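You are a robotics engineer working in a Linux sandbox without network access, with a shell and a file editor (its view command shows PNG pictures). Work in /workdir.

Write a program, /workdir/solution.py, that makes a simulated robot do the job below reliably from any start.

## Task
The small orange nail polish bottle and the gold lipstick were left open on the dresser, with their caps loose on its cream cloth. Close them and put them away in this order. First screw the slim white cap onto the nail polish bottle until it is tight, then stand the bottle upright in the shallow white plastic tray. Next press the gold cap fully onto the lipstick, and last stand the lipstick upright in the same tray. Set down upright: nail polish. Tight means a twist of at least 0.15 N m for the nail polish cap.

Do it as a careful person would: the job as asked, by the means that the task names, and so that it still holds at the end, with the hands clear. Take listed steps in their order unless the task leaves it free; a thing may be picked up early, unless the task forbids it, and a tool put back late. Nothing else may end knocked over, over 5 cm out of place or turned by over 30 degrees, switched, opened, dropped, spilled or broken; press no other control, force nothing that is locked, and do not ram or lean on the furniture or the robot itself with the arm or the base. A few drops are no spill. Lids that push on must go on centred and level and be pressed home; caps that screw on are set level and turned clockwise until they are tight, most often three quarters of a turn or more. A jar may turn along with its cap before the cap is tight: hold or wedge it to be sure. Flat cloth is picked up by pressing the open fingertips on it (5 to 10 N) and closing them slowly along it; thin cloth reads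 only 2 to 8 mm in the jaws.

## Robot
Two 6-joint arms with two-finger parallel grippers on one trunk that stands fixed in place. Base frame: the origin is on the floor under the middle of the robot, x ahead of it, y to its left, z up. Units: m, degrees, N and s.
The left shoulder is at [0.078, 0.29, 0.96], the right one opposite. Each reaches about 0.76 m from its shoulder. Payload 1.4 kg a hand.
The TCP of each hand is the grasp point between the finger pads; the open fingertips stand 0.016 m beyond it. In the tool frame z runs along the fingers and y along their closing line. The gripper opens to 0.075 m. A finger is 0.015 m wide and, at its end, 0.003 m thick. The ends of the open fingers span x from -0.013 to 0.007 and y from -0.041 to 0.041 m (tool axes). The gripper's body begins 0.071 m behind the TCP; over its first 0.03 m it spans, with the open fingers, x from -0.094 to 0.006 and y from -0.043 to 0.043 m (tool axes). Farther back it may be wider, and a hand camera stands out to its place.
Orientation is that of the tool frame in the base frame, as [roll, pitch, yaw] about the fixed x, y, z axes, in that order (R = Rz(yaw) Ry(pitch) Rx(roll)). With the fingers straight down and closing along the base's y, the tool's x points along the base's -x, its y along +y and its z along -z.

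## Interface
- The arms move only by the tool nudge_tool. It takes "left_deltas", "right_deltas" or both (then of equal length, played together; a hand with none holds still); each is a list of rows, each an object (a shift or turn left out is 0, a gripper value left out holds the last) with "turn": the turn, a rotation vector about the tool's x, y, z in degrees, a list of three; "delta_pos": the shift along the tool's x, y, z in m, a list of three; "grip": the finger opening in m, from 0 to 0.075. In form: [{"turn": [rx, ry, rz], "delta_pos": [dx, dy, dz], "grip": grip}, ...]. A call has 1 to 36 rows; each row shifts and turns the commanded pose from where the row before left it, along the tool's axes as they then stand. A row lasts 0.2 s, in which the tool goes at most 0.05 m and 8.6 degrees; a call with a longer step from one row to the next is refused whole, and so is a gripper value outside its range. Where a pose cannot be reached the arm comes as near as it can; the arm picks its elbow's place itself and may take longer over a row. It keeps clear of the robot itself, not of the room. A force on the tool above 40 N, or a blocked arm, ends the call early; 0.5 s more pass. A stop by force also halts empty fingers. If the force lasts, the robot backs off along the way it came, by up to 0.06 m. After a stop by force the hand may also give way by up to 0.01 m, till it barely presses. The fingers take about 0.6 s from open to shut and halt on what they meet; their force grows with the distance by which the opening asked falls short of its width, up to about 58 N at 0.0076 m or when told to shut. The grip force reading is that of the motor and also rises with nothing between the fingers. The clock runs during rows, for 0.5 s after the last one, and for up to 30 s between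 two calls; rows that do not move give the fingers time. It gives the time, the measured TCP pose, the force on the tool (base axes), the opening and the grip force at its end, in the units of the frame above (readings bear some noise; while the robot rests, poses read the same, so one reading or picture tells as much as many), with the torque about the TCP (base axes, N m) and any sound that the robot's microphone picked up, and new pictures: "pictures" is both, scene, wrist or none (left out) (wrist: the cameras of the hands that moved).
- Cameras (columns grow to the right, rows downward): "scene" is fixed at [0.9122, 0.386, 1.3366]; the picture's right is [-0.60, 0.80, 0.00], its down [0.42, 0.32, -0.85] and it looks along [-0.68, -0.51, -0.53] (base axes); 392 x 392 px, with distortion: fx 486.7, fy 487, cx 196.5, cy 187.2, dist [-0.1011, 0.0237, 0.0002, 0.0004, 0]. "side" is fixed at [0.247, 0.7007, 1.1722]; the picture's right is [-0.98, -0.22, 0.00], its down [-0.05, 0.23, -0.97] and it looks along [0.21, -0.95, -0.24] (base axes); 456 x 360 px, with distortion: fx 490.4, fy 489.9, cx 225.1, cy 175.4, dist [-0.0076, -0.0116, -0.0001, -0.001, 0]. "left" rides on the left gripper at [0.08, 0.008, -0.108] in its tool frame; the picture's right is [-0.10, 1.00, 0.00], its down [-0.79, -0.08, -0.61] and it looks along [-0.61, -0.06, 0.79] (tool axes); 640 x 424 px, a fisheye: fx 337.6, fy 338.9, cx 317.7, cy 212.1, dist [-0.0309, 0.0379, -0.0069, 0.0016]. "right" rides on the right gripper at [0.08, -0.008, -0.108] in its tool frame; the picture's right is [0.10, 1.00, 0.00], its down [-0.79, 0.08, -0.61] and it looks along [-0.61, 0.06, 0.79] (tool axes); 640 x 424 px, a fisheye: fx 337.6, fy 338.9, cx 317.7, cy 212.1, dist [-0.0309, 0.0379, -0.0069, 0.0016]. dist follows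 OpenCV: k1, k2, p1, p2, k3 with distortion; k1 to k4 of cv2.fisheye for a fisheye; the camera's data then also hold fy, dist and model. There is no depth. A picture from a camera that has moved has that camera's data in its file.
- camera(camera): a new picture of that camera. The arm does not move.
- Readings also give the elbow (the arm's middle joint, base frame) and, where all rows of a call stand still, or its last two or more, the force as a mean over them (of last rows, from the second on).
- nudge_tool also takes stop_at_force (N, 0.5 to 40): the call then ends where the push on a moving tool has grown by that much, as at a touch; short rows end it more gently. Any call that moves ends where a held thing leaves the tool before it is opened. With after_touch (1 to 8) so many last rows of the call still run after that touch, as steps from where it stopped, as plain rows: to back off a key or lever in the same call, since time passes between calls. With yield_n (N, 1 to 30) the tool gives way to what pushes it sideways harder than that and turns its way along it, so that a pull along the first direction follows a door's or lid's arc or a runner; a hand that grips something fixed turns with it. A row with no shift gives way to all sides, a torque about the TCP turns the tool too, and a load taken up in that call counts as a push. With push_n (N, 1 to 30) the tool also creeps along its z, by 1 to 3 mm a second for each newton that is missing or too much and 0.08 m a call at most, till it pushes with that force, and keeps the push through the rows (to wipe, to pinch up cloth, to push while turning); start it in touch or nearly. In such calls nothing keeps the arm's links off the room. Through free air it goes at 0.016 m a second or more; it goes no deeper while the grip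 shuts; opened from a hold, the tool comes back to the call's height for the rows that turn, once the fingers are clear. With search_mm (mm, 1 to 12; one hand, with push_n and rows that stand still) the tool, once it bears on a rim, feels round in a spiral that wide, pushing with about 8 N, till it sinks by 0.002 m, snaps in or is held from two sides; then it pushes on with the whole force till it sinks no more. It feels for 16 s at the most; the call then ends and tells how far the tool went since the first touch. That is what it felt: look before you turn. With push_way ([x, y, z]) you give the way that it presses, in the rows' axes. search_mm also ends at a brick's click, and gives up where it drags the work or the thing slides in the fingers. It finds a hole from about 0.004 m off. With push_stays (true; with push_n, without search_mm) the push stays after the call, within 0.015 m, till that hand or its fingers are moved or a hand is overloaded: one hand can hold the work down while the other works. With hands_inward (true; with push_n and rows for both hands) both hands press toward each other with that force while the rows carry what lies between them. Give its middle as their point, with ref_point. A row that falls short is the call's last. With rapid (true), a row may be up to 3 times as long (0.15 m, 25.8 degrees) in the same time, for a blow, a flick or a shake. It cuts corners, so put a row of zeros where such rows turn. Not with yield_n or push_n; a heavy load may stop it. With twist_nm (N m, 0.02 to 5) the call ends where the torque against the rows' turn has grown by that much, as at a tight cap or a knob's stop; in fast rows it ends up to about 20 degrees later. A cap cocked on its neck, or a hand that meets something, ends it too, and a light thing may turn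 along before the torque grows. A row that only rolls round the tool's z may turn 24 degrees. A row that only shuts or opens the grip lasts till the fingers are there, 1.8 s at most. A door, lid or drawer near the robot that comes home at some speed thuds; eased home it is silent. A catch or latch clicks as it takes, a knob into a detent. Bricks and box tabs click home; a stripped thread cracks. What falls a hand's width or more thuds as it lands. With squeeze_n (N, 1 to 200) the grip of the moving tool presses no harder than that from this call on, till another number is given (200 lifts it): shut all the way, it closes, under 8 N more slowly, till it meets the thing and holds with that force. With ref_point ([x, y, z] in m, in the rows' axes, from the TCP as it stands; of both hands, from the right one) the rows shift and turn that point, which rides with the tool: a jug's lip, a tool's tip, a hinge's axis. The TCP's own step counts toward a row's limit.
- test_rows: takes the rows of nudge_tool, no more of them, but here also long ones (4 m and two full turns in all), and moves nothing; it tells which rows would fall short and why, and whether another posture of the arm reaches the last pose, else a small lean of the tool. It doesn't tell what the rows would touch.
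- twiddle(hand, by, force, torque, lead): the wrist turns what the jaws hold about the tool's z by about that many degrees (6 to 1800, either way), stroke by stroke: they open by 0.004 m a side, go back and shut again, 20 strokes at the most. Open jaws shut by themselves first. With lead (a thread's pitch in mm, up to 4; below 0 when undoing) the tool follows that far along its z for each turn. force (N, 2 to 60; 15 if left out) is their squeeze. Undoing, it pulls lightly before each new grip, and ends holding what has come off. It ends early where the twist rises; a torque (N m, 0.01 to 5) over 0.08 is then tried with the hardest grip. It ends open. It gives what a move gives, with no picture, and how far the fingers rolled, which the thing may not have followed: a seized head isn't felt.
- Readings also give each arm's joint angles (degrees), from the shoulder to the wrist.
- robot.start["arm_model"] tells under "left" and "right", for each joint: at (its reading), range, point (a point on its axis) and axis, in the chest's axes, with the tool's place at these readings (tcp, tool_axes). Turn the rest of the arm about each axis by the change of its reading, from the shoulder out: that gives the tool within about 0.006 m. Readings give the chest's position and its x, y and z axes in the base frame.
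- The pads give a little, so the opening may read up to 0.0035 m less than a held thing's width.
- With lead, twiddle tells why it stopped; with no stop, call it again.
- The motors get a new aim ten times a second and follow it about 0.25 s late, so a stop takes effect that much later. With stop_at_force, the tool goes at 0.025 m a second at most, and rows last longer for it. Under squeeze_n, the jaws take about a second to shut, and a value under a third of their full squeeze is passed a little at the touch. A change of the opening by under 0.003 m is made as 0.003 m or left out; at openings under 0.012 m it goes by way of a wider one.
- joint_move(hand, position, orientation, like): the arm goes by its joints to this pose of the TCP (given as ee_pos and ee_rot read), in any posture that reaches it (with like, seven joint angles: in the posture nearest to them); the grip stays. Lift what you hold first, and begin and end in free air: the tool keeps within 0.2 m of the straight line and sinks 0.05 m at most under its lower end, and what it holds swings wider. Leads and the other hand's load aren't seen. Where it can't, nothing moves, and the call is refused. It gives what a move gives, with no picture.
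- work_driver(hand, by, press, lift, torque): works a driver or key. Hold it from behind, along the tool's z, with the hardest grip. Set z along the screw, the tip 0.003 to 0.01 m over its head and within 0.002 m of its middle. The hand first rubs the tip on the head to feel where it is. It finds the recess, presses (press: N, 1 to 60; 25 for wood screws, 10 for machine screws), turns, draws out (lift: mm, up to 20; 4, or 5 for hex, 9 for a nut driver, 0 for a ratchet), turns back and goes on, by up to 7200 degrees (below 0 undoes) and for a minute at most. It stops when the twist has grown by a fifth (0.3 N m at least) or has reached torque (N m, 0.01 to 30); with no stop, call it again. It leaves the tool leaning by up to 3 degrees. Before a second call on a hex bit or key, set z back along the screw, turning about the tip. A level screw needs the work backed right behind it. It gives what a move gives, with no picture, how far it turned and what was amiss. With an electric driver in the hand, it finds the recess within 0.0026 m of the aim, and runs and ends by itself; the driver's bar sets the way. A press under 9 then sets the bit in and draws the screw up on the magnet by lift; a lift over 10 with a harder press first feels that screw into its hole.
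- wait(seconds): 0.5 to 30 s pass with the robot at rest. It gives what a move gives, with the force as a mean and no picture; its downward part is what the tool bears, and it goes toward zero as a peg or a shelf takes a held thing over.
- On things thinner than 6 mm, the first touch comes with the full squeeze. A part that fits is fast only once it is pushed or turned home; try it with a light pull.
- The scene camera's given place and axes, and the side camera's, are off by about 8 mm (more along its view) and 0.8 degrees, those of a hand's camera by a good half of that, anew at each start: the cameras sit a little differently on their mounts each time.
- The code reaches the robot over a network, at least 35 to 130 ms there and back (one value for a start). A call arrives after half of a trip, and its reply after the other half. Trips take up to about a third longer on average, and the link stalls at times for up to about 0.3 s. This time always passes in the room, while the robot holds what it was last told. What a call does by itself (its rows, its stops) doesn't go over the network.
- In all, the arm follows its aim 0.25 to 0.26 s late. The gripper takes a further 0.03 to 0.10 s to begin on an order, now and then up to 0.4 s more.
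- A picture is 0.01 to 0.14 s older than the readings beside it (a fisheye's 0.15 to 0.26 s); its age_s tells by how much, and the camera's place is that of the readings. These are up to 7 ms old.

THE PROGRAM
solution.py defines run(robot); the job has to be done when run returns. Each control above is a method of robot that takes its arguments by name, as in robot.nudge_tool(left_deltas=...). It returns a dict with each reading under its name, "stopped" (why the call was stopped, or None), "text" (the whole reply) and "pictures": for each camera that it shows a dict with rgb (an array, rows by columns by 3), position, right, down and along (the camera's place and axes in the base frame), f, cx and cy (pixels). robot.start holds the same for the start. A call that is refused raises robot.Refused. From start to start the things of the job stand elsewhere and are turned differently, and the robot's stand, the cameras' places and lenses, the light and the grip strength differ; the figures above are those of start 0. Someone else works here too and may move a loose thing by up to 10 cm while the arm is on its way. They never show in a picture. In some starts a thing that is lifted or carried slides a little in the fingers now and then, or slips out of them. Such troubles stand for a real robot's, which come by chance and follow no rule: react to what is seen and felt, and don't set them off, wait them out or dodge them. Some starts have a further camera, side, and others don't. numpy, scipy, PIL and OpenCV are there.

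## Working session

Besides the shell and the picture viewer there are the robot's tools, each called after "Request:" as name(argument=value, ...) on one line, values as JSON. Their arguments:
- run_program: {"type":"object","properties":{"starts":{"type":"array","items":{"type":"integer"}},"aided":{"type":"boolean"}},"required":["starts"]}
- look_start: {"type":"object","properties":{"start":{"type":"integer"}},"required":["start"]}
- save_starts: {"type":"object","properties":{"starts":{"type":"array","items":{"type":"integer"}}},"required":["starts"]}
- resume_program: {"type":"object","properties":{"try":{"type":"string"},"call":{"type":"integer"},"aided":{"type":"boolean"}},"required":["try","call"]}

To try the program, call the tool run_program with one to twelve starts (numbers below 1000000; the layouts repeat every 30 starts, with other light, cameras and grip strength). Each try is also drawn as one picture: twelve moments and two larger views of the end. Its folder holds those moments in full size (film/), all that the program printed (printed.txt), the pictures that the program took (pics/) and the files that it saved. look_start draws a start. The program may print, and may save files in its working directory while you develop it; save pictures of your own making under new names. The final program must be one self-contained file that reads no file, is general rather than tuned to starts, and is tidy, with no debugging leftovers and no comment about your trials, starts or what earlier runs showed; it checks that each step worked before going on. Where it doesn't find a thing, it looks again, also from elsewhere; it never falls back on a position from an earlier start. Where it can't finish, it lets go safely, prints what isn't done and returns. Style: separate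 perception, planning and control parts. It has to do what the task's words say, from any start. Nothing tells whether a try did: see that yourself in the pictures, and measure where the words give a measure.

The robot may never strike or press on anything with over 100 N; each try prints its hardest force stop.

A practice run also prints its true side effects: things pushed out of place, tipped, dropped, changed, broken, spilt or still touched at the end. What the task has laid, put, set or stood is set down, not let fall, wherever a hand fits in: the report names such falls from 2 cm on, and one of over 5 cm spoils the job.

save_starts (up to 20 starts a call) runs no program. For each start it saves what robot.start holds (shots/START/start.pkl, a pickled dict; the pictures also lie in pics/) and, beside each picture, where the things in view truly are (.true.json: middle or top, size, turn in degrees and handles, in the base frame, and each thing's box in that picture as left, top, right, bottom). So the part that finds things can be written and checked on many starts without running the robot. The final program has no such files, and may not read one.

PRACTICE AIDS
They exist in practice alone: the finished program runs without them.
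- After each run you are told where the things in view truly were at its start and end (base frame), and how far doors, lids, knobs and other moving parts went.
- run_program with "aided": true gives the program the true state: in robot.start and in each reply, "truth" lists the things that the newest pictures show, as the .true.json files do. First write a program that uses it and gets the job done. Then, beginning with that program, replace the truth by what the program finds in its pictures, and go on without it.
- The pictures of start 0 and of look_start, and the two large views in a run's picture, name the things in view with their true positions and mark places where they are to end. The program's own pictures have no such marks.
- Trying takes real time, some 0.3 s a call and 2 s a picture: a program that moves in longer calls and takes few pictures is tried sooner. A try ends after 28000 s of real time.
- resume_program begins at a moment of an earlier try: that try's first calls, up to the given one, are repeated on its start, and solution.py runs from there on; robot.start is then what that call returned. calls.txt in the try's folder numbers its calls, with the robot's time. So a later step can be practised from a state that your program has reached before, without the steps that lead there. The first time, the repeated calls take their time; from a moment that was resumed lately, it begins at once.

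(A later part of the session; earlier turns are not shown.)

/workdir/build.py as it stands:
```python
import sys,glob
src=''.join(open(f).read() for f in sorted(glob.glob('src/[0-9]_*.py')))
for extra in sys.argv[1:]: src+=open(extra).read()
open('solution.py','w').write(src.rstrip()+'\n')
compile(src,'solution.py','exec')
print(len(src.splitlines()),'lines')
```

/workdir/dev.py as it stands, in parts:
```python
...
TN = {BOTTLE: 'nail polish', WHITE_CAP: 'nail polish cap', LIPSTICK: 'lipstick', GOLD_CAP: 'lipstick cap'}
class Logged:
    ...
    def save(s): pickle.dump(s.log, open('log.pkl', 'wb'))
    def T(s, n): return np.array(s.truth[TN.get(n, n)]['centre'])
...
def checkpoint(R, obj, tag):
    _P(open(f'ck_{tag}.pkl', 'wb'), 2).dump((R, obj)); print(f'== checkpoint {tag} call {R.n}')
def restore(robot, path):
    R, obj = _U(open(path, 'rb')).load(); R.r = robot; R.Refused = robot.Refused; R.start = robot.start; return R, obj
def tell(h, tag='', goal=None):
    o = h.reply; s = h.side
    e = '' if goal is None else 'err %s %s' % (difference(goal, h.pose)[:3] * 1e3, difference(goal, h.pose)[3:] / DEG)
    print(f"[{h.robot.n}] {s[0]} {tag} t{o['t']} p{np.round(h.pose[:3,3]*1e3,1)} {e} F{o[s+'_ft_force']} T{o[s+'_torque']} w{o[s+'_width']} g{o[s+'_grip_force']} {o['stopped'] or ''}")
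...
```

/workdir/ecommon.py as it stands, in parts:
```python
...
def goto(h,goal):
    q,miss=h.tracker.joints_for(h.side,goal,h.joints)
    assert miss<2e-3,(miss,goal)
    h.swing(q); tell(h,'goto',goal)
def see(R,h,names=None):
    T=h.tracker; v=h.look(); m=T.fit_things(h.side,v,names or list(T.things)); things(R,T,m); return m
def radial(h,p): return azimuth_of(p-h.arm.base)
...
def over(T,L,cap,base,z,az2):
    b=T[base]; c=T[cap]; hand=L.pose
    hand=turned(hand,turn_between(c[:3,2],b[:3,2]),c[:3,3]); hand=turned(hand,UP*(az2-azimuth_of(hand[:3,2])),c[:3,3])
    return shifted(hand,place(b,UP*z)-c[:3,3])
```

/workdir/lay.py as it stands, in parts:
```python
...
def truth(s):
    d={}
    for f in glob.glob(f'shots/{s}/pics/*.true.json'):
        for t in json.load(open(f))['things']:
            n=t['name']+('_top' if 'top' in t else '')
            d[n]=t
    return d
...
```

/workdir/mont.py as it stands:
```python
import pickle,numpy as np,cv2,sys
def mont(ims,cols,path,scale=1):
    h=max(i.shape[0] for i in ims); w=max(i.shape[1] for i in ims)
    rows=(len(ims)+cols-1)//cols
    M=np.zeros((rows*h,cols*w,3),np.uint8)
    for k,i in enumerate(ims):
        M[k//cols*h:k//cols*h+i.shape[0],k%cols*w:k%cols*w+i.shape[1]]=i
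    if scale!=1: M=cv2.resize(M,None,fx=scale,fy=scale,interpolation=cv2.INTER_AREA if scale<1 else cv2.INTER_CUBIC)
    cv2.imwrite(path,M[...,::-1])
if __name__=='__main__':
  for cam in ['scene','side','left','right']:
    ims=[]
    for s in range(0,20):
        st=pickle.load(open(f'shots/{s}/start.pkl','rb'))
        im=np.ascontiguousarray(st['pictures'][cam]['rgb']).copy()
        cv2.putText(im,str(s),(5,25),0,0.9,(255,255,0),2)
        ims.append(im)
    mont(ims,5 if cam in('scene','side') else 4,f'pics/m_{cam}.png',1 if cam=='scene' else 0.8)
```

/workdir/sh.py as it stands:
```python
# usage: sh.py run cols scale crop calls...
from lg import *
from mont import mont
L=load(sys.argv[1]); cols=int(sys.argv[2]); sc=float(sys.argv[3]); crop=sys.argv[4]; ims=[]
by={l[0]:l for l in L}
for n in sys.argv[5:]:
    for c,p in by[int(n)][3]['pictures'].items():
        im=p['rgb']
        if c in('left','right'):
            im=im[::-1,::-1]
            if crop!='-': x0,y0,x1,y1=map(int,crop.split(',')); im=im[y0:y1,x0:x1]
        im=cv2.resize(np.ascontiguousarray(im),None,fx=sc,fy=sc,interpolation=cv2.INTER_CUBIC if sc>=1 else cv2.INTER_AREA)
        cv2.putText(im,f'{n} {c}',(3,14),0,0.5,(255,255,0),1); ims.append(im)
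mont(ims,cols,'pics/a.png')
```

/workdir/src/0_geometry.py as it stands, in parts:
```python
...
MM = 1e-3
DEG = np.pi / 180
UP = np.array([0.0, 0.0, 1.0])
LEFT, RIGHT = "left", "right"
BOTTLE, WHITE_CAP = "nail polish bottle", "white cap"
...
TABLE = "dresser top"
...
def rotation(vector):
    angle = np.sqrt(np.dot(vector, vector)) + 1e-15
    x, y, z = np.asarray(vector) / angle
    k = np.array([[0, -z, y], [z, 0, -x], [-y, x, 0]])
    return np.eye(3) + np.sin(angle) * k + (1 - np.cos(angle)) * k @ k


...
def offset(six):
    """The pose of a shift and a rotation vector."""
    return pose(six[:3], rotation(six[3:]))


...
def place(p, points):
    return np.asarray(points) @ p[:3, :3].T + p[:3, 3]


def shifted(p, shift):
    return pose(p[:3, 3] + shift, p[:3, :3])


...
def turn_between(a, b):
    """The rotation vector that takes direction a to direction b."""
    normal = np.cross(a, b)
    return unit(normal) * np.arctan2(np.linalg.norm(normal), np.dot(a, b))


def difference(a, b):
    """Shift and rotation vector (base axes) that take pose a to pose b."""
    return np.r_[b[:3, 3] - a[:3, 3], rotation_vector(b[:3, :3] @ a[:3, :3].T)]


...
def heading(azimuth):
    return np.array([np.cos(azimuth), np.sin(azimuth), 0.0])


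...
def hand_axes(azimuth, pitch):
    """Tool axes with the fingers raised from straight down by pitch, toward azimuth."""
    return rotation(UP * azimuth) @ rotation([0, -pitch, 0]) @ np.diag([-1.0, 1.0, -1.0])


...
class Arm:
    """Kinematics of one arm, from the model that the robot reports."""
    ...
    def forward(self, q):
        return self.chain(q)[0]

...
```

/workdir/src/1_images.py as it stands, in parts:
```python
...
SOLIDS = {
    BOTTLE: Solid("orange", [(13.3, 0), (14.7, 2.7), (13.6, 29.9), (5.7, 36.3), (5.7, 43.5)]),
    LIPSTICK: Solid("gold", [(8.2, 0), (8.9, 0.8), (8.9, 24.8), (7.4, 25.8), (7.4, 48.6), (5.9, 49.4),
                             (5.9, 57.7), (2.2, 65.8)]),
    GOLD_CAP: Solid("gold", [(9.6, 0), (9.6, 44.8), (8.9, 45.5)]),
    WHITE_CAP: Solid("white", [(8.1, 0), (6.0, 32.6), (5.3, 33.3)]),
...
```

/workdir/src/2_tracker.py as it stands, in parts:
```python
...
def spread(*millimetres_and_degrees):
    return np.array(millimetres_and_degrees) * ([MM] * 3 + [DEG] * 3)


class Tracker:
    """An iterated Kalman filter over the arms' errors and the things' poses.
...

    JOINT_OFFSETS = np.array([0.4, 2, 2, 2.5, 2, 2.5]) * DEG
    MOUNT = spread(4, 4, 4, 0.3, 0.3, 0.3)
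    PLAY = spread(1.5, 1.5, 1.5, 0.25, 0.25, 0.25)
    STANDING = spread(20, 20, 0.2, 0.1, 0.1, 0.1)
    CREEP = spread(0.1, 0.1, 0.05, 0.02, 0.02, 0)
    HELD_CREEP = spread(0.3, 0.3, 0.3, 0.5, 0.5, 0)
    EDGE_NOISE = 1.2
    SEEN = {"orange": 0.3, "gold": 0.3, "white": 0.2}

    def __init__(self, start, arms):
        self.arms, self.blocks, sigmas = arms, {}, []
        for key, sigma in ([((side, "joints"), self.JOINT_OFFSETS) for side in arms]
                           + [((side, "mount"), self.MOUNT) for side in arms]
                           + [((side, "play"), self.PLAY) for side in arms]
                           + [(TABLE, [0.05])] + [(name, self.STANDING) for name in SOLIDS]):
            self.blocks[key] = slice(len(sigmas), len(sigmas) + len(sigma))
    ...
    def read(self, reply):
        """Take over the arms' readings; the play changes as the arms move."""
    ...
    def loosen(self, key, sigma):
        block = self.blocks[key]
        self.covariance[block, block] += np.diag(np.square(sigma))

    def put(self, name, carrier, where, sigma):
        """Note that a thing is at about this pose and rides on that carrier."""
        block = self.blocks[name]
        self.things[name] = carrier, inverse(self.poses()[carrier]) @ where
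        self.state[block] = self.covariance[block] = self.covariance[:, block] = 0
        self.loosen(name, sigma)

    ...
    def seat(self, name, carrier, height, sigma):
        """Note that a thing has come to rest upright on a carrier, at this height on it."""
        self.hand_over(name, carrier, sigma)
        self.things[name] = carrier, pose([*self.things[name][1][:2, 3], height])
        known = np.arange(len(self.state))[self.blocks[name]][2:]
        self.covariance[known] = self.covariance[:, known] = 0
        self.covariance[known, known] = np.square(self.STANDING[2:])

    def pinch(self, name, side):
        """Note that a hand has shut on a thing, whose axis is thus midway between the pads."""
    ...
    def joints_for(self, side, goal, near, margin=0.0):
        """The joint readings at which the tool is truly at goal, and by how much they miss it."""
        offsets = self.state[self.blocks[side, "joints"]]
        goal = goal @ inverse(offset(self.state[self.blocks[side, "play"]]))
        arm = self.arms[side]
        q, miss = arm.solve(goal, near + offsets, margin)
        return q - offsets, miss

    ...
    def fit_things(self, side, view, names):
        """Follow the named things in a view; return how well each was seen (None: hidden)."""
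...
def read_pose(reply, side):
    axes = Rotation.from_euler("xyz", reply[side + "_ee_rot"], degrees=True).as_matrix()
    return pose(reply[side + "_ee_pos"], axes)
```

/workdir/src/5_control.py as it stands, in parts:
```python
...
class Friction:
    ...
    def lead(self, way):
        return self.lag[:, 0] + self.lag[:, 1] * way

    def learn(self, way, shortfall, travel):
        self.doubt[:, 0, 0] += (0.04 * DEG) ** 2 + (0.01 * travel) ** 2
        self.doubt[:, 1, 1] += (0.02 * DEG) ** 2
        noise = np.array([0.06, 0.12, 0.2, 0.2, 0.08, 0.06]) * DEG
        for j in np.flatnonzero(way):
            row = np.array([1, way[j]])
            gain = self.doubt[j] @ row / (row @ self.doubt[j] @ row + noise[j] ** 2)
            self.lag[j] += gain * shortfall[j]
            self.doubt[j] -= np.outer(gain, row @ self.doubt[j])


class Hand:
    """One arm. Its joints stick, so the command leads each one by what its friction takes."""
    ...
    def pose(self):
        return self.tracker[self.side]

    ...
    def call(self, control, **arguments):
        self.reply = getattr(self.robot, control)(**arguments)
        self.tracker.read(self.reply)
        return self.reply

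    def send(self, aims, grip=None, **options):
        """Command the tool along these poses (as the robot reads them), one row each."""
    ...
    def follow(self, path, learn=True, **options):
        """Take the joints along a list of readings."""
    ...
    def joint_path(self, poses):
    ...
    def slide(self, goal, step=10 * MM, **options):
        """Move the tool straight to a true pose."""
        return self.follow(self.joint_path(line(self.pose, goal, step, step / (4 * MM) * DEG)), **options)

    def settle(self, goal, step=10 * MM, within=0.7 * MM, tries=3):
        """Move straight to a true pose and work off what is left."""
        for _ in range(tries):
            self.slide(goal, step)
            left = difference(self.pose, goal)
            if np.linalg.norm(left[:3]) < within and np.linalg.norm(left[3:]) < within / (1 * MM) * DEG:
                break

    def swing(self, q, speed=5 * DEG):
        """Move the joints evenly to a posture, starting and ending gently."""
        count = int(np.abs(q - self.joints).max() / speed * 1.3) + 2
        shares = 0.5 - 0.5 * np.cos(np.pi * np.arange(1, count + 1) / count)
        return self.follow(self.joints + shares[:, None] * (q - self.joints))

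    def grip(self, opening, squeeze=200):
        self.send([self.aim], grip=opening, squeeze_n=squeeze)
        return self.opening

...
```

View /workdir/pics/a.png

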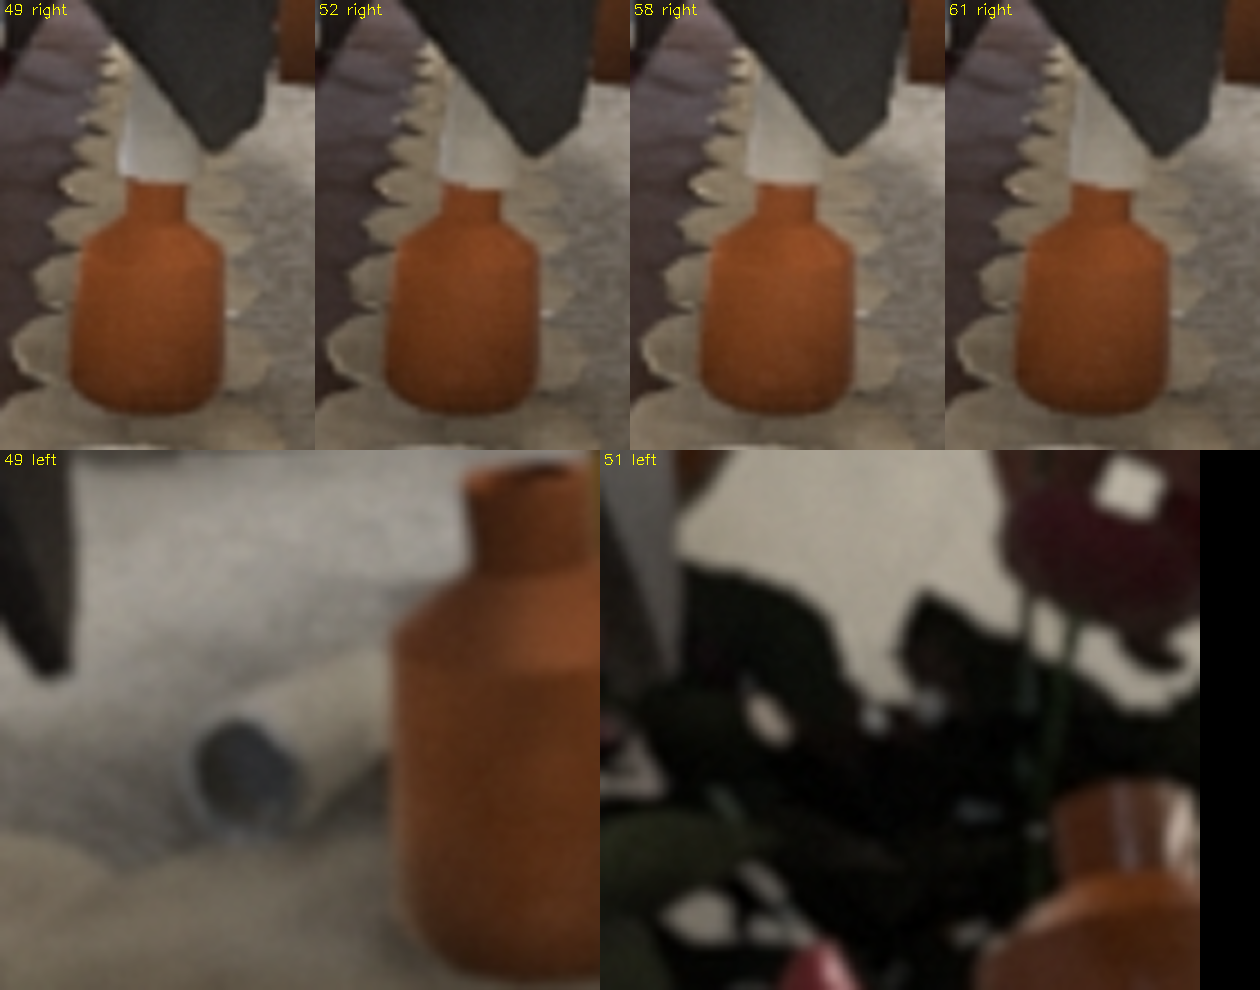

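```bash
cd /workdir && cat > e2.py <<'E'
def experiment(robot):
    global R
    R=Logged(robot); T=Tracker(R.start,{h:Arm(R.start,h) for h in(LEFT,RIGHT)}); L=Hand(R,T,LEFT)
    for g in (pose((0.47,0.1,0.93),hand_axes(-25*DEG,42*DEG)),):
      L.swing(T.joints_for(LEFT,g,L.joints)[0]); A=rotation(UP*-25*DEG)
      for mode,stroke,n in (('lead',15,3),('lead',15,8),('fixed',15,3),('fixed',15,8),('fixed',15,15),('fixed',8,4),('none',40,8),('none',25,3),('none',25,12)):
        E=[]
        qg=T.joints_for(LEFT,g,L.joints)[0]; top=shifted(g,UP*stroke*MM); qt=T.joints_for(LEFT,top,L.joints)[0]
        way=np.where(abs(qg-qt)>0.1*DEG,np.sign(qg-qt),0)
        for i in range(11):
            if mode=='lead':
                L.slide(top,learn=False); L.slide(g,(stroke/n+.2)*MM,learn=False)
            else:
                w=way*(mode=='fixed'); f=lambda q,w: L.arm.forward(q+L.friction.lead(w))
                L.send([f(qt,-w)]*2+[f(qt,w)]+[f(qt+(qg-qt)*(k+1)/n,w) for k in range(n)]+[f(qg,w)])
            d=difference(g,L.pose); E.append(np.r_[A.T@d[:3]*1e3])
        E=np.array(E[1:]); print(mode,stroke,n,'mean',E.mean(0),'sd',E.std(0),'step sd',np.diff(E,axis=0).std(0)/1.41)
def run(robot):
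    try: experiment(robot)
    except Exception: traceback.print_exc(file=__import__('sys').stdout)
    R.save()
E
python3 build.py dev.py e2.py
```

```text
847 lines
```

Request:
run_program(starts=[0,3])

```text
start 0: the program ran to its end; ended at 318 s after 122 calls; force stops 0; side effects: none; picture: runs/011_start0/film.png
truly, at the start (base frame, m): nail polish middle [0.498, 0.042, 0.824], turned 34.0 degrees; pod tray top [0.376, -0.111, 0.806], turned -146.0 degrees; lipstick middle [0.57, -0.04, 0.835], turned -131.0 degrees; pod tray middle [0.376, -0.111, 0.819], turned -146.0 degrees; music box winding key middle [0.403, -0.202, 0.842], turned to -0.0 degrees (shut 0.0, open 360.0); music box swan middle [0.474, -0.236, 0.915], turned to 0.1 degrees (shut 0.0, open 360.0); music box middle [0.476, -0.238, 0.835], turned -117.0 degrees; nail polish cap middle [0.604, 0.122, 0.818], turned -47.0 degrees; lipstick cap middle [0.672, 0.049, 0.824], turned -47.0 degrees; silk flower basket middle [0.598, -0.247, 0.961], turned -47.0 degrees
truly, at the end (base frame, m): nail polish middle [0.498, 0.042, 0.824], turned 34.0 degrees; pod tray top [0.376, -0.111, 0.806], turned -146.0 degrees; lipstick middle [0.57, -0.04, 0.835], turned -131.0 degrees; nail polish cap middle [0.604, 0.122, 0.818], turned -47.0 degrees; lipstick cap middle [0.672, 0.049, 0.824], turned -47.0 degrees; pod tray middle [0.376, -0.111, 0.819], turned -146.0 degrees; music box winding key middle [0.403, -0.202, 0.842], turned to -0.0 degrees (shut 0.0, open 360.0); music box swan middle [0.474, -0.236, 0.915], turned to 0.1 degrees (shut 0.0, open 360.0); dresser lamp knob middle [0.719, -0.055, 0.82], turned to 0.0 degrees (shut 0.0, open 90.0); lace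 runner middle [0.742, 0.015, 0.801], turned -47.0 degrees; music box middle [0.476, -0.238, 0.835], turned -117.0 degrees; china bird middle [0.794, 0.072, 0.835], turned 23.0 degrees; dresser top right drawer middle [0.554, -0.045, 0.623], slid to 0.0 (shut 0.0, open 0.349); gift bag middle [0.843, 0.203, 0.933], turned -59.0 degrees; dresser lamp middle [0.765, -0.104, 1.031], turned -137.0 degrees; silk flower basket middle [0.598, -0.247, 0.961], turned -47.0 degrees
truly, parts that move: music box winding key turns from 0 (shut) to 360 (open) degrees: -0 at the start, -0 to -0 on the way, -0 at the end; music box swan turns from 0 (shut) to 360 (open) degrees: 0.1 at the start, 0.1 to 0.1 on the way, 0.1 at the end; dresser lamp knob turns from 0 (shut) to 90 (open) degrees: 0 at the start, 0 to 0 on the way, 0 at the end; dresser top right drawer slides from 0 (shut) to 349 (open) mm: 0 at the start, 0 to 0 on the way, 0 at the end
lead 15 3 mean [ 0.41 -0.76  0.92] sd [0.22 0.59 0.68] step sd [0.25 0.62 0.75]
lead 15 8 mean [ 0.09 -1.06  0.98] sd [0.43 0.63 1.01] step sd [0.55 0.43 1.18]
fixed 15 3 mean [-0.07 -1.72  0.94] sd [0.82 0.3  0.97] step sd [0.79 0.31 1.21]
fixed 15 8 mean [ 0.21 -1.47  1.17] sd [0.5  0.3  0.65] step sd [0.5  0.31 0.84]
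fixed 15 15 mean [ 0.18 -1.48  1.23] sd [0.42 0.3  0.51] step sd [0.43 0.34 0.57]
fixed 8 4 mean [ 0.08 -1.41  1.03] sd [0.62 0.49 0.64] step sd [0.58 0.42 0.78]
none 40 8 mean [ 1.35 -1.34  9.83] sd [0.54 0.49 0.55] step sd [0.53 0.54 0.65]
none 25 3 mean [ 1.61 -0.85  9.46] sd [0.68 0.27 1.07] step sd [0.69 0.25 1.22]
none 25 12 mean [ 1.64 -1.06  9.43] sd [0.34 0.22 0.59] step sd [0.33 0.13 0.67]

start 3: the program ran to its end; ended at 309 s after 122 calls; force stops 0; side effects: none; picture: runs/011_start3/film.png
truly, at the start (base frame, m): nail polish middle [0.468, -0.054, 0.824], turned 11.0 degrees; pod tray top [0.378, -0.152, 0.806], turned 39.0 degrees; lipstick middle [0.566, -0.13, 0.835], turned -51.0 degrees; music box winding key middle [0.375, -0.256, 0.842], turned to -0.0 degrees (shut 0.0, open 360.0); music box swan middle [0.443, -0.296, 0.915], turned to 0.1 degrees (shut 0.0, open 360.0); pod tray middle [0.378, -0.152, 0.819], turned 39.0 degrees; music box middle [0.444, -0.298, 0.835], turned -121.0 degrees; silk flower basket middle [0.566, -0.316, 0.961], turned -51.0 degrees; nail polish cap middle [0.599, 0.051, 0.818], turned -51.0 degrees
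truly, at the end (base frame, m): nail polish middle [0.468, -0.054, 0.824], turned 11.0 degrees; pod tray top [0.378, -0.152, 0.806], turned 39.0 degrees; lipstick middle [0.566, -0.13, 0.835], turned -51.0 degrees; nail polish cap middle [0.599, 0.051, 0.818], turned -51.0 degrees; music box winding key middle [0.375, -0.256, 0.842], turned to -0.0 degrees (shut 0.0, open 360.0); music box swan middle [0.443, -0.296, 0.915], turned to 0.1 degrees (shut 0.0, open 360.0); pod tray middle [0.378, -0.152, 0.819], turned 39.0 degrees; lipstick cap middle [0.662, -0.027, 0.824], turned -51.0 degrees; music box middle [0.444, -0.298, 0.835], turned -121.0 degrees; lace runner middle [0.729, -0.066, 0.801], turned -51.0 degrees; dresser lamp knob middle [0.701, -0.134, 0.82], turned to 0.0 degrees (shut 0.0, open 90.0); china bird middle [0.785, -0.013, 0.835], turned 19.0 degrees; silk flower basket middle [0.566, -0.316, 0.961], turned -51.0 degrees; gift bag middle [0.844, 0.114, 0.933], turned -63.0 degrees; dresser top right drawer middle [0.538, -0.111, 0.623], slid to 0.0 (shut 0.0, open 0.349); card box middle [0.869, 0.258, 0.897], turned -51.0 degrees
truly, parts that move: music box winding key turns from 0 (shut) to 360 (open) degrees: -0 at the start, -0 to -0 on the way, -0 at the end; music box swan turns from 0 (shut) to 360 (open) degrees: 0.1 at the start, 0.1 to 0.1 on the way, 0.1 at the end; dresser lamp knob turns from 0 (shut) to 90 (open) degrees: 0 at the start, 0 to 0 on the way, 0 at the end; dresser top right drawer slides from 0 (shut) to 349 (open) mm: 0 at the start, 0 to 0 on the way, 0 at the end
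lead 15 3 mean [ 0.79 -1.21  0.6 ] sd [0.6  0.9  0.98] step sd [0.64 0.3  1.03]
lead 15 8 mean [ 1.17 -0.03  0.82] sd [0.4  0.53 0.74] step sd [0.42 0.49 0.99]
fixed 15 3 mean [ 0.72 -1.02  1.12] sd [0.43 0.34 0.73] step sd [0.53 0.24 0.58]
fixed 15 8 mean [ 1.07 -0.96  1.15] sd [0.48 0.25 0.42] step sd [0.52 0.28 0.33]
fixed 15 15 mean [ 1.07 -1.18  1.31] sd [0.37 0.32 0.52] step sd [0.46 0.34 0.32]
fixed 8 4 mean [ 0.94 -1.15  1.32] sd [0.47 0.46 1.05] step sd [0.43 0.3  1.  ]
none 40 8 mean [ 2.52 -0.93  9.6 ] sd [0.24 0.37 0.43] step sd [0.24 0.48 0.41]
none 25 3 mean [ 2.51 -0.91  9.83] sd [0.45 0.37 0.82] step sd [0.49 0.43 0.77]
none 25 12 mean [ 2.65 -1.1   9.4 ] sd [0.4  0.2  0.53] step sd [0.38 0.23 0.57]
```

```bash
cd /workdir && python3 - <<'E'
s=open('src/5_control.py').read()
a=s.index('    def swing(')
s=s[:a]+'''    def sink(self, goal, fall, lift_first=True):
        """Go down evenly by fall, ending at goal. The same stroke repeats within some tenths of a millimetre."""
        heights = np.linspace(fall, 0, int(fall / MM) + 1)
        path = self.joint_path([shifted(goal, UP * h) for h in heights])
        run = (path[-1] - path[0]) / fall
        way = np.where(np.abs(run) > 0.02 * DEG / MM, np.sign(run), 0)
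        aims = [path[0] + self.friction.lead(-way)] * (2 * lift_first)
        aims += [q + self.friction.lead(way) for q in path + path[-1:]]
        return self.send([self.arm.forward(q) for q in aims])

'''+s[a:]
open('src/5_control.py','w').write(s)
s=open('src/2_tracker.py').read()
s=s.replace('SEEN = {"orange": 0.3, "gold": 0.3, "white": 0.2}','SEEN = {"orange": 0.3, "gold": 0.3, "white": 0.08}')
open('src/2_tracker.py','w').write(s)
E
cat >> ecommon.py <<'E'
def set_on(R,T,L,Rt,cap,base,H,depth,az2):
    two=[base,cap]; A=rotation(UP*az2); trim=np.zeros(3)
    def rel(): return T[cap][:3,3]-place(T[base],UP*H)
    def look():
        return [None if x is None else round(float(x),2) for h in(L,Rt) for x in T.fit_things(h.side,h.look(),two).values()]
    for k,d in enumerate((0,0,-0.7,0.7,0,-1.3,1.3,0,-0.7,0.7)):
        want=A@[d*MM,0,0.0025]
        for i in range(6):
            g=shifted(over(T,L,cap,base,H,az2),want+trim); L.sink(g,0.012); m=look()
            miss=rel()-want; trim-=miss*(0.9 if k+i==0 else 0.6); print('  rehearse',A.T@miss*1e3,m)
            if np.linalg.norm(miss[:2])<0.45*MM and abs(miss[2])<1.5*MM: break
        fall=rel()[2]+depth; L.sink(shifted(g,-UP*fall),fall,False); r1=A.T@rel()*1e3
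        T.loosen(base,spread(1,1,0.1,1,1,0)); m=look(); print(f'[{R.n}] try',k,d,'after',r1,'seen',A.T@rel()*1e3,m,R.truth[TN[base]]['tilt'],R.truth[TN[cap]]['centre'],R.truth[TN[cap]]['tilt'])
        if rel()[2]<-0.002: return True
        T.seat(base,TABLE,0,spread(.5,.5,0,0,0,0))
E
cat > e3.py <<'E'
def experiment(robot):
    global R
    R,(T,L,Rt,fr)=restore(robot,'/workdir/runs/009_start0/ck_over.pkl'); two=[BOTTLE,WHITE_CAP]
    az2=radial(L,T[BOTTLE][:3,3]); H=SOLIDS[BOTTLE].height
    b=T[BOTTLE][:3,3]; ar=fr[3]+88*DEG
    Rt.settle(pose(b-heading(ar)*0.09+UP*0.08,hand_axes(ar,48*DEG)),within=3*MM); see(R,Rt,two)
    assert set_on(R,T,L,Rt,WHITE_CAP,BOTTLE,H,0.0045,az2)
    L.grip(0.06); tell(L,'open'); T.seat(BOTTLE,TABLE,0,spread(1,1,0,0,0,0)); T.put(WHITE_CAP,BOTTLE,T[BOTTLE]@pose((0,0,0.0394)),spread(.1,.1,1,.3,.3,.1)); see(R,L,two)
    L.slide(shifted(L.pose,-heading(az2)*0.045)); see(R,L); see(R,Rt)
    checkpoint(R,(T,L,Rt,fr),'capped')
    Rt.slide(shifted(Rt.pose,-heading(ar)*0.03+UP*0.03))
    az3=fr[3]-20*DEG
    G=lambda back,up=0: pose(place(T[BOTTLE],UP*(0.014+up))-heading(az3)*back,hand_axes(az3,85*DEG))
    L.slide(G(0.05,0.03),15*MM); tell(L,'level',G(0.05,0.03)); see(R,Rt)
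    L.settle(G(0.035,0.002),within=1.5*MM); tell(L,'level',G(0.035))
    L.settle(G(0),within=1.2*MM); tell(L,'level',G(0))
    L.grip(0,40); tell(L,'closed'); T.pinch(BOTTLE,LEFT); see(R,Rt,two)
    checkpoint(R,(T,L,Rt,fr),'held')
    L.slide(shifted(L.pose,UP*0.055)); tell(L,'up')
    P=np.array([0.37,-0.11,0.865]); ra=radial(Rt,P)
    goto(Rt,pose(P+[-0.04,-0.04,0.13],hand_axes(ra,20*DEG)))
    L.settle(pose(P,hand_axes(-62*DEG,85*DEG)),12*MM,1.5*MM); tell(L,'air'); see(R,Rt,two)
    def C(up):
        c=T[BOTTLE]; ax=rotation(turn_between(UP,c[:3,2]))@hand_axes(ra,0)
        return pose(place(T[WHITE_CAP],UP*(0.029+up)),ax)
    Rt.grip(0.04)
    Rt.settle(C(0.028),within=1.5*MM); tell(Rt,'above',C(0.028)); see(R,Rt,two); see(R,L,two)
    Rt.settle(C(0.0),5*MM,within=0.8*MM); tell(Rt,'at',C(0)); see(R,Rt,two); see(R,L,two)
    Rt.settle(C(0.0),5*MM,within=0.8*MM); tell(Rt,'at',C(0)); see(R,Rt,two); see(R,L,two)
    checkpoint(R,(T,L,Rt,fr),'ready')
    for i in range(4):
        o=Rt.call('twiddle',hand=RIGHT,by=180,force=20,torque=0.22,lead=1.5); print([l for l in o['text'].split('\n') if not l.startswith(('left','right','chest'))]); tell(Rt,'twiddled'); see(R,Rt,two); print([(R.truth[k]['centre'],R.truth[k]['yaw'],R.truth[k]['tilt']) for k in('nail polish','nail polish cap')])
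E
python3 build.py dev.py ecommon.py e3.py
```

```text
933 lines
```

Request:
resume_program(try="009_start0", call=43, aided=true)

```text
start 0: the program ran to its end; ended at 205 s after 62 calls; force stops 0; side effects: nail polish is still touched; nail polish/cap is still touched; picture: runs/012_start0/film.png
truly, at the start (base frame, m): nail polish middle [0.498, 0.042, 0.824], turned 34.0 degrees; pod tray top [0.376, -0.111, 0.806], turned -146.0 degrees; lipstick middle [0.57, -0.04, 0.835], turned -131.0 degrees; pod tray middle [0.376, -0.111, 0.819], turned -146.0 degrees; music box winding key middle [0.403, -0.202, 0.842], turned to -0.0 degrees (shut 0.0, open 360.0); music box swan middle [0.474, -0.236, 0.915], turned to 0.1 degrees (shut 0.0, open 360.0); music box middle [0.476, -0.238, 0.835], turned -117.0 degrees; nail polish cap middle [0.604, 0.122, 0.818], turned -47.0 degrees; lipstick cap middle [0.672, 0.049, 0.824], turned -47.0 degrees; silk flower basket middle [0.598, -0.247, 0.961], turned -47.0 degrees
truly, at the end (base frame, m): nail polish middle [0.363, -0.104, 0.857], turned 45.0 degrees; pod tray top [0.376, -0.111, 0.806], turned -146.0 degrees; lipstick middle [0.57, -0.04, 0.835], turned -131.0 degrees; nail polish cap middle [0.366, -0.107, 0.889], turned -163.0 degrees; pod tray middle [0.376, -0.111, 0.819], turned -146.0 degrees; music box winding key middle [0.403, -0.202, 0.842], turned to 0.0 degrees (shut 0.0, open 360.0); music box swan middle [0.474, -0.236, 0.915], turned to 0.1 degrees (shut 0.0, open 360.0); music box middle [0.476, -0.238, 0.835], turned -117.0 degrees; dresser top right drawer middle [0.554, -0.045, 0.623], slid to 0.0 (shut 0.0, open 0.349); silk flower basket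 middle [0.598, -0.247, 0.961], turned -47.0 degrees; lipstick cap middle [0.672, 0.049, 0.824], turned -47.0 degrees; dresser lamp knob middle [0.719, -0.055, 0.82], turned to 0.0 degrees (shut 0.0, open 90.0); lace runner middle [0.742, 0.015, 0.801], turned -47.0 degrees
truly, parts that move: music box winding key turns from 0 (shut) to 360 (open) degrees: -0 at the start, -0 to -0 on the way, 0 at the end; music box swan turns from 0 (shut) to 360 (open) degrees: 0.1 at the start, 0.1 to 0.1 on the way, 0.1 at the end; dresser lamp knob turns from 0 (shut) to 90 (open) degrees: 0 at the start, 0 to 0 on the way, 0 at the end; dresser top right drawer slides from 0 (shut) to 349 (open) mm: 0 at the start, 0 to 0 on the way, 0 at the end
2 -0.68 -0.  ] F[-0.8, -0.9, 2.0] T[-0.02, 0.01, 0.02] w0.04 g0.0 
   [91] botn (0.24)[ 369.3 -104.5  861.5] tilt 3.1 d[10.3  1.5  0.5]/3; capw (0.13)[ 370.5 -106.   896. ] tilt 3.2 d[10.5  2.   0. ]/3
   [92] botn (0.00)[ 369.2 -104.5  861.5] tilt 3.1 d[10.2  1.5  0.5]/3; capw (0.08)[ 370.5 -106.   896. ] tilt 3.2 d[10.5  2.   0. ]/3
[95] r at t130.8 p[ 370.5 -105.8  909.1] err [-0.64  0.19  3.37] [-0.61 -0.57  0.14] F[2.0, 1.5, 2.6] T[0.06, 0.02, 0.02] w0.04 g0.0 
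   [96] botn (0.25)[ 369.1 -103.1  859.1] tilt 4.1 d[9.1 1.9 0.1]/4; capw (0.17)[ 370.7 -105.   893.6] tilt 4.1 d[9.7 2.  0.6]/4
   [97] botn (0.00)[ 369.1 -103.1  859.1] tilt 4.1 d[9.1 1.9 0.1]/4; capw (0.07)[ 370.7 -105.   893.6] tilt 4.1 d[9.7 2.  0.6]/4
== checkpoint ready call 97
['t: 198.0', 'fingers rolled: 102.0', 'strokes: 4', 'stopped: the grip shut on nothing']
[98] r twiddled t198.0 p[ 381.8 -104.8  884.3]  F[0.5, 0.6, 3.6] T[0.15, 0.08, 0.02] w0.0262 g16.2 the grip shut on nothing
   [99] botn (0.10)[ 371.  -103.9  859.7] tilt 4.8 d[ 8.  -0.9  2.7]/5; capw (0.08)[ 372.1 -106.6  894.2] tilt 4.8 d[ 8.1 -0.6  4.2]/5
[([0.363, -0.103, 0.857], 44.0, 5), ([0.364, -0.106, 0.89], -154.0, 5)]
['t: 200.4', 'fingers rolled: 0.0', 'strokes: 0', 'stopped: the jaws are shut, and hold nothing']
[100] r twiddled t200.4 p[ 383.2 -102.6  882.2]  F[-3.4, -1.2, 2.0] T[0.12, 0.04, -0.07] w0.0251 g18.6 the jaws are shut, and hold nothing
   [101] botn (0.05)[ 371.2 -103.7  859.7] tilt 4.8 d[ 8.2 -0.7  2.7]/6; capw (0.08)[ 372.3 -106.4  894.2] tilt 4.8 d[ 7.3 -0.4  5.2]/7
[([0.363, -0.103, 0.857], 44.0, 6), ([0.365, -0.106, 0.889], -160.0, 7)]
['t: 202.8', 'fingers rolled: 0.0', 'strokes: 0', 'stopped: the jaws are shut, and hold nothing']
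[102] r twiddled t202.8 p[ 383.1 -102.7  882. ]  F[-2.9, 0.2, 3.7] T[0.16, 0.05, -0.13] w0.025 g18.9 the jaws are shut, and hold nothing
   [103] botn (0.05)[ 371.2 -103.7  859.6] tilt 4.8 d[8.2 0.3 2.6]/7; capw (0.08)[ 372.2 -106.5  894.1] tilt 4.8 d[6.2 0.5 5.1]/7
[([0.363, -0.104, 0.857], 44.0, 7), ([0.366, -0.107, 0.889], -161.0, 7)]
['t: 205.1', 'fingers rolled: 0.0', 'strokes: 0', 'stopped: the jaws are shut, and hold nothing']
[104] r twiddled t205.1 p[ 383.3 -102.5  882. ]  F[-1.9, 0.6, 3.3] T[0.15, 0.04, -0.11] w0.0247 g18.7 the jaws are shut, and hold nothing
   [105] botn (0.05)[ 371.3 -103.7  859.6] tilt 4.8 d[8.3 0.3 2.6]/8; capw (0.08)[ 372.3 -106.5  894.1] tilt 4.8 d[6.3 0.5 5.1]/8
[([0.363, -0.104, 0.857], 45.0, 8), ([0.366, -0.107, 0.889], -163.0, 8)]
```

```bash
cd /workdir && sed -n '1,/checkpoint ready/p' runs/012_start0/printed.txt | sed 's/; lipl.*capg[^;]*;/;/; s/  */ /g' | cut -c1-190; sed -n 53,57p runs/012_start0/calls.txt; python3 sh.py 012 4 1.1 170,100,470,400 47 52 82 87 88 91 96 99
```

```text
 [45] botn (0.95)[505.4 45.8 819.8] tilt 0.1 d[ 7.4 3.8 -4.2]/0; capw (0.17)[504.9 44.4 860.5] tilt 0.3 d[ 7.9 4.4 -3.5]/1
 rehearse [-1.1 -0.18 -0.23] [0.88, 0.36, 0.95, 0.19]
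 rehearse [ 0.93 0.08 -0.07] [0.88, 0.37, 0.96, 0.04]
 rehearse [-0.84 -0.03 -0.75] [0.86, 0.33, 0.95, 0.15]
 rehearse [0.14 0.13 0.15] [0.87, 0.33, 0.95, 0.04]
[60] try 0 0 after [ 0.08 -0.03 -3.81] seen [ 0.1 -0.53 -3.99] [0.89, 0.32, 0.96, 0.05] 1 [0.498, 0.042, 0.858] 1
[61] l open t81.6 p[506.8 45.1 860.1] F[0.8, -0.2, 2.2] T[0.04, 0.11, 0.01] w0.0604 g0.1 
 [62] botn (0.89)[505.7 46.9 819.7] tilt 0.0 d[ 7.7 3.9 -4.3]/0; capw (0.51)[505.7 46.9 854.2] tilt 0.2 d[ 7.7 3.9 -3.8]/0
 [64] botn (0.95)[505.8 47.2 820. ] tilt 0.0 d[ 7.8 4.2 -4. ]/0; capw (0.14)[505.7 47.2 854.6] tilt 0.1 d[ 7.7 4.2 -3.4]/0
 [65] botn (0.97)[506. 47.1 820. ] tilt 0.0 d[ 8. 4.1 -4. ]/0; capw (0.24)[506. 47. 854.6] tilt 0.1 d[ 8. 4. -3.4]/0
== checkpoint capped call 65
[67] l level t90.6 p[486.2 95.3 842.6] err [-0.3 2.15 0.34] [-0.02 0.37 0.17] F[-0.1, -0.8, 0.2] T[0.01, 0.07, 0.07] w0.0604 g0.1 
 [68] botn (0.90)[506.8 47.7 819.6] tilt 0.0 d[ 8.8 4.7 -4.4]/0; capw (0.16)[506.8 47.6 854.2] tilt 0.1 d[ 8.8 4.6 -3.8]/0
[70] l level t94.0 p[492.4 81. 813.2] err [-0.74 1.1 1.31] [0.13 0.15 0.09] F[0.7, -1.1, -4.1] T[0.04, 0.03, 0.0] w0.0604 g0.1 
[73] l level t98.3 p[507. 47.1 813.3] err [ 0.24 -0.53 1.42] [-0.14 -0.26 -0.22] F[-1.8, 1.0, 1.6] T[-0.03, 0.09, -0.01] w0.0604 g0.0 
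[74] l closed t100.2 p[508.5 46.4 816.2] F[-0.6, 1.1, 1.1] T[-0.03, -0.06, -0.03] w0.0275 g38.8 
 [75] botn (0.57)[510. 48.9 821.3] tilt 0.9 d[ 8. 3.9 -2.7]/0; capw (0.19)[509.5 48.6 855.9] tilt 0.8 d[ 7.5 4.6 -2.1]/0
== checkpoint held call 75
[76] l up t102.7 p[509. 47.2 869.2] F[2.5, -0.3, -3.1] T[0.02, -0.06, -0.04] w0.0275 g39.3 
[77] r goto t107.2 p[ 331.7 -151.8 997.9] err [ 1.74 -1.83 2.93] [ 0.18 -0.26 0.09] F[-1.0, 0.1, -2.6] T[0.05, -0.02, 0.03] w0.075 g0.0 
[80] l air t114.5 p[ 369.6 -109.2 863.4] F[-0.8, 0.6, 1.8] T[0.06, 0.09, 0.03] w0.0274 g39.1 
 [81] botn (0.25)[ 368.3 -107.8 865.7] tilt 1.4 d[ 8.3 -0.8 -0.3]/2; capw (0.17)[ 368.7 -108.6 900.3] tilt 1.4 d[ 7.7 -0.6 0.3]/2
[85] r above t121.2 p[ 369.2 -108.2 942. ] err [0.39 1.58 1.11] [ 0.31 -0.37 0.11] F[1.1, 0.9, -1.0] T[0.01, -0.02, -0.03] w0.04 g0.1 
 [86] botn (0.26)[ 369.7 -105.7 865.6] tilt 1.8 d[ 9.7 1.3 -0.4]/2; capw (0.17)[ 370.3 -106.6 900.2] tilt 1.8 d[9.3 1.4 0.2]/2
 [87] botn (0.00)[ 369.7 -105.7 865.6] tilt 1.8 d[ 9.7 1.3 -0.4]/2; capw (0.04)[ 370.3 -106.6 900.2] tilt 1.8 d[9.3 1.4 0.2]/2
[90] r at t126.5 p[ 370.1 -106.9 913. ] err [-0.24 -0.31 4.73] [-0.82 -0.68 -0. ] F[-0.8, -0.9, 2.0] T[-0.02, 0.01, 0.02] w0.04 g0.0 
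 [91] botn (0.24)[ 369.3 -104.5 861.5] tilt 3.1 d[10.3 1.5 0.5]/3; capw (0.13)[ 370.5 -106. 896. ] tilt 3.2 d[10.5 2. 0. ]/3
 [92] botn (0.00)[ 369.2 -104.5 861.5] tilt 3.1 d[10.2 1.5 0.5]/3; capw (0.08)[ 370.5 -106. 896. ] tilt 3.2 d[10.5 2. 0. ]/3
[95] r at t130.8 p[ 370.5 -105.8 909.1] err [-0.64 0.19 3.37] [-0.61 -0.57 0.14] F[2.0, 1.5, 2.6] T[0.06, 0.02, 0.02] w0.04 g0.0 
 [96] botn (0.25)[ 369.1 -103.1 859.1] tilt 4.1 d[9.1 1.9 0.1]/4; capw (0.17)[ 370.7 -105. 893.6] tilt 4.1 d[9.7 2. 0.6]/4
 [97] botn (0.00)[ 369.1 -103.1 859.1] tilt 4.1 d[9.1 1.9 0.1]/4; capw (0.07)[ 370.7 -105. 893.6] tilt 4.1 d[9.7 2. 0.6]/4
== checkpoint ready call 97
53 72.8 s camera
54 73.1 s camera
55 77.2 s nudge_tool
56 77.3 s camera
57 77.5 s camera
```

View /workdir/pics/a.png

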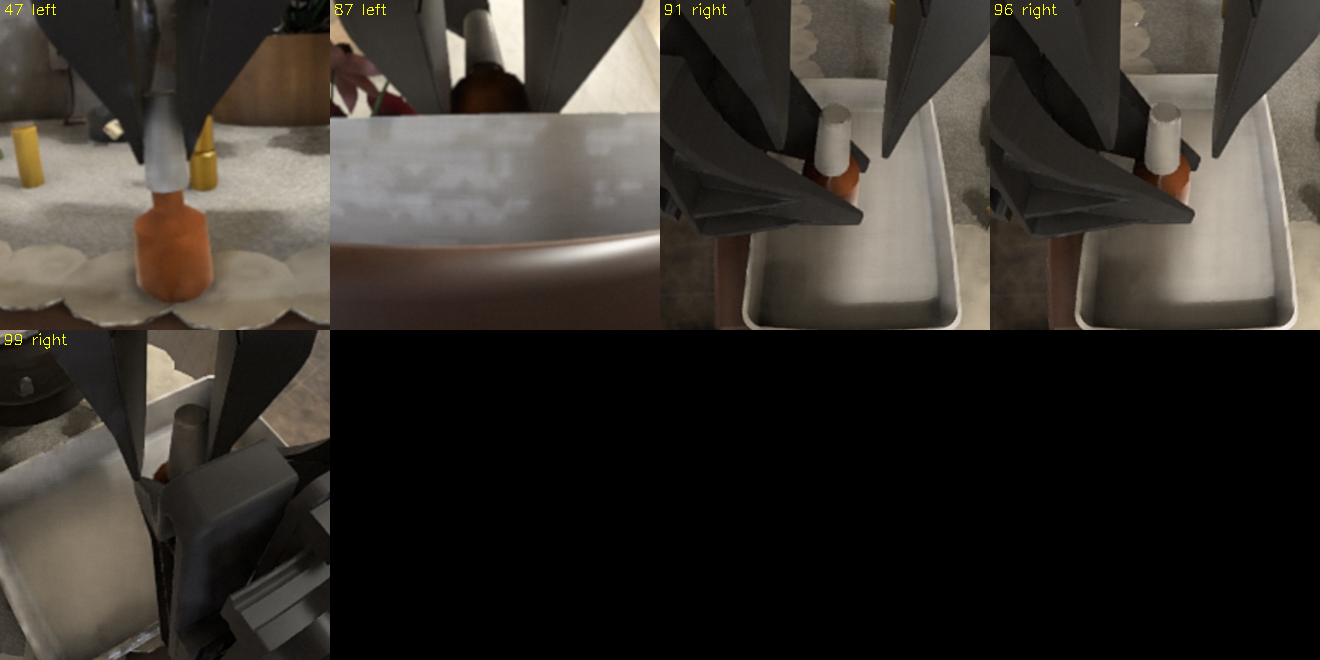

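```bash
cd /workdir && python3 - <<'E'
s=open('src/5_control.py').read()
s=s.replace("self.lag[j] += gain * shortfall[j]","self.lag[j] += gain * np.clip(shortfall[j], -3 * noise[j], 3 * noise[j])")
open('src/5_control.py','w').write(s)
E
cat > e5.py <<'E'
def experiment(robot):
    global R
    R,(T,L,Rt,fr)=restore(robot,'/workdir/runs/012_start0/ck_capped.pkl'); two=[BOTTLE,WHITE_CAP]; ar=fr[3]+88*DEG
    Rt.slide(shifted(Rt.pose,-heading(ar)*0.03+UP*0.03))
    az3=fr[3]-20*DEG
    G=lambda back,up=0: pose(place(T[BOTTLE],UP*(0.014+up))-heading(az3)*(back+0.007),hand_axes(az3,85*DEG))
    L.slide(G(0.05,0.03),15*MM); see(R,Rt)
    L.settle(G(0.035,0.002),within=1.5*MM)
    L.settle(G(0),within=1.2*MM); tell(L,'level',G(0))
    L.grip(0,50); tell(L,'closed'); T.pinch(BOTTLE,LEFT); see(R,Rt,two)
    L.slide(shifted(L.pose,UP*0.055)); tell(L,'up')
    P=np.array([0.37,-0.11,0.865]); ra=radial(Rt,P)
    goto(Rt,pose(P+[-0.04,-0.04,0.13],hand_axes(ra,20*DEG)))
    L.settle(pose(P,hand_axes(-62*DEG,85*DEG)),12*MM,1.5*MM); tell(L,'air'); see(R,Rt,two)
    def C(up,roll=0):
        c=T[BOTTLE]; ax=rotation(turn_between(UP,c[:3,2]))@hand_axes(ra-roll*DEG,0)
        return pose(place(T[WHITE_CAP],UP*(0.029+up)),ax)
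    Rt.grip(0.027)
    Rt.settle(C(0.028),within=1.5*MM); tell(Rt,'above',C(0.028)); see(R,Rt,two)
    Rt.settle(C(0.0),5*MM,within=1*MM); tell(Rt,'at',C(0)); see(R,Rt,two)
    checkpoint(R,(T,L,Rt,fr),'ready')
    def tr(tag):
        R.camera(camera=RIGHT); b,c=R.truth['nail polish'],R.truth['nail polish cap']; o=Rt.reply
        print(f"[{R.n}] {tag} rel yaw {(b['yaw']-c['yaw'])%360} b {b['yaw']} tilt {b['tilt']} dz {c['centre'][2]-b['centre'][2]:.3f} RT {o['right_torque']} RF {o['right_ft_force']} LT {o['left_torque']} w {o['right_width']} g {o['right_grip_force']} lag {difference(read_pose(o,RIGHT),Rt.aim)[5]/DEG:.1f}",[l for l in o['text'].split('\n') if not l.startswith(('left','right','chest','t:'))])
    for i in range(6):
        Rt.settle(C(0),5*MM,within=1*MM); Rt.grip(0,25); tr('closed')
        start=Rt.pose
        for k in range(1,4):
            Rt.follow(Rt.joint_path([start@offset([0,0,0,0,0,a*DEG]) for a in np.linspace(30*k-24,30*k,5)]),learn=False); tr(f'turn {30*k}')
        Rt.grip(0.027); 
        Rt.follow(Rt.joint_path([C(0,a) for a in np.linspace(84,0,15)])); tell(Rt,'back',C(0)); T.loosen(WHITE_CAP,spread(0,0,1,0,0,0)); T.loosen(BOTTLE,spread(1,1,1,2,2,0)); see(R,Rt,two)
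        checkpoint(R,(T,L,Rt,fr),f's{i}')
E
python3 build.py dev.py ecommon.py e5.py
```

```text
933 lines
```

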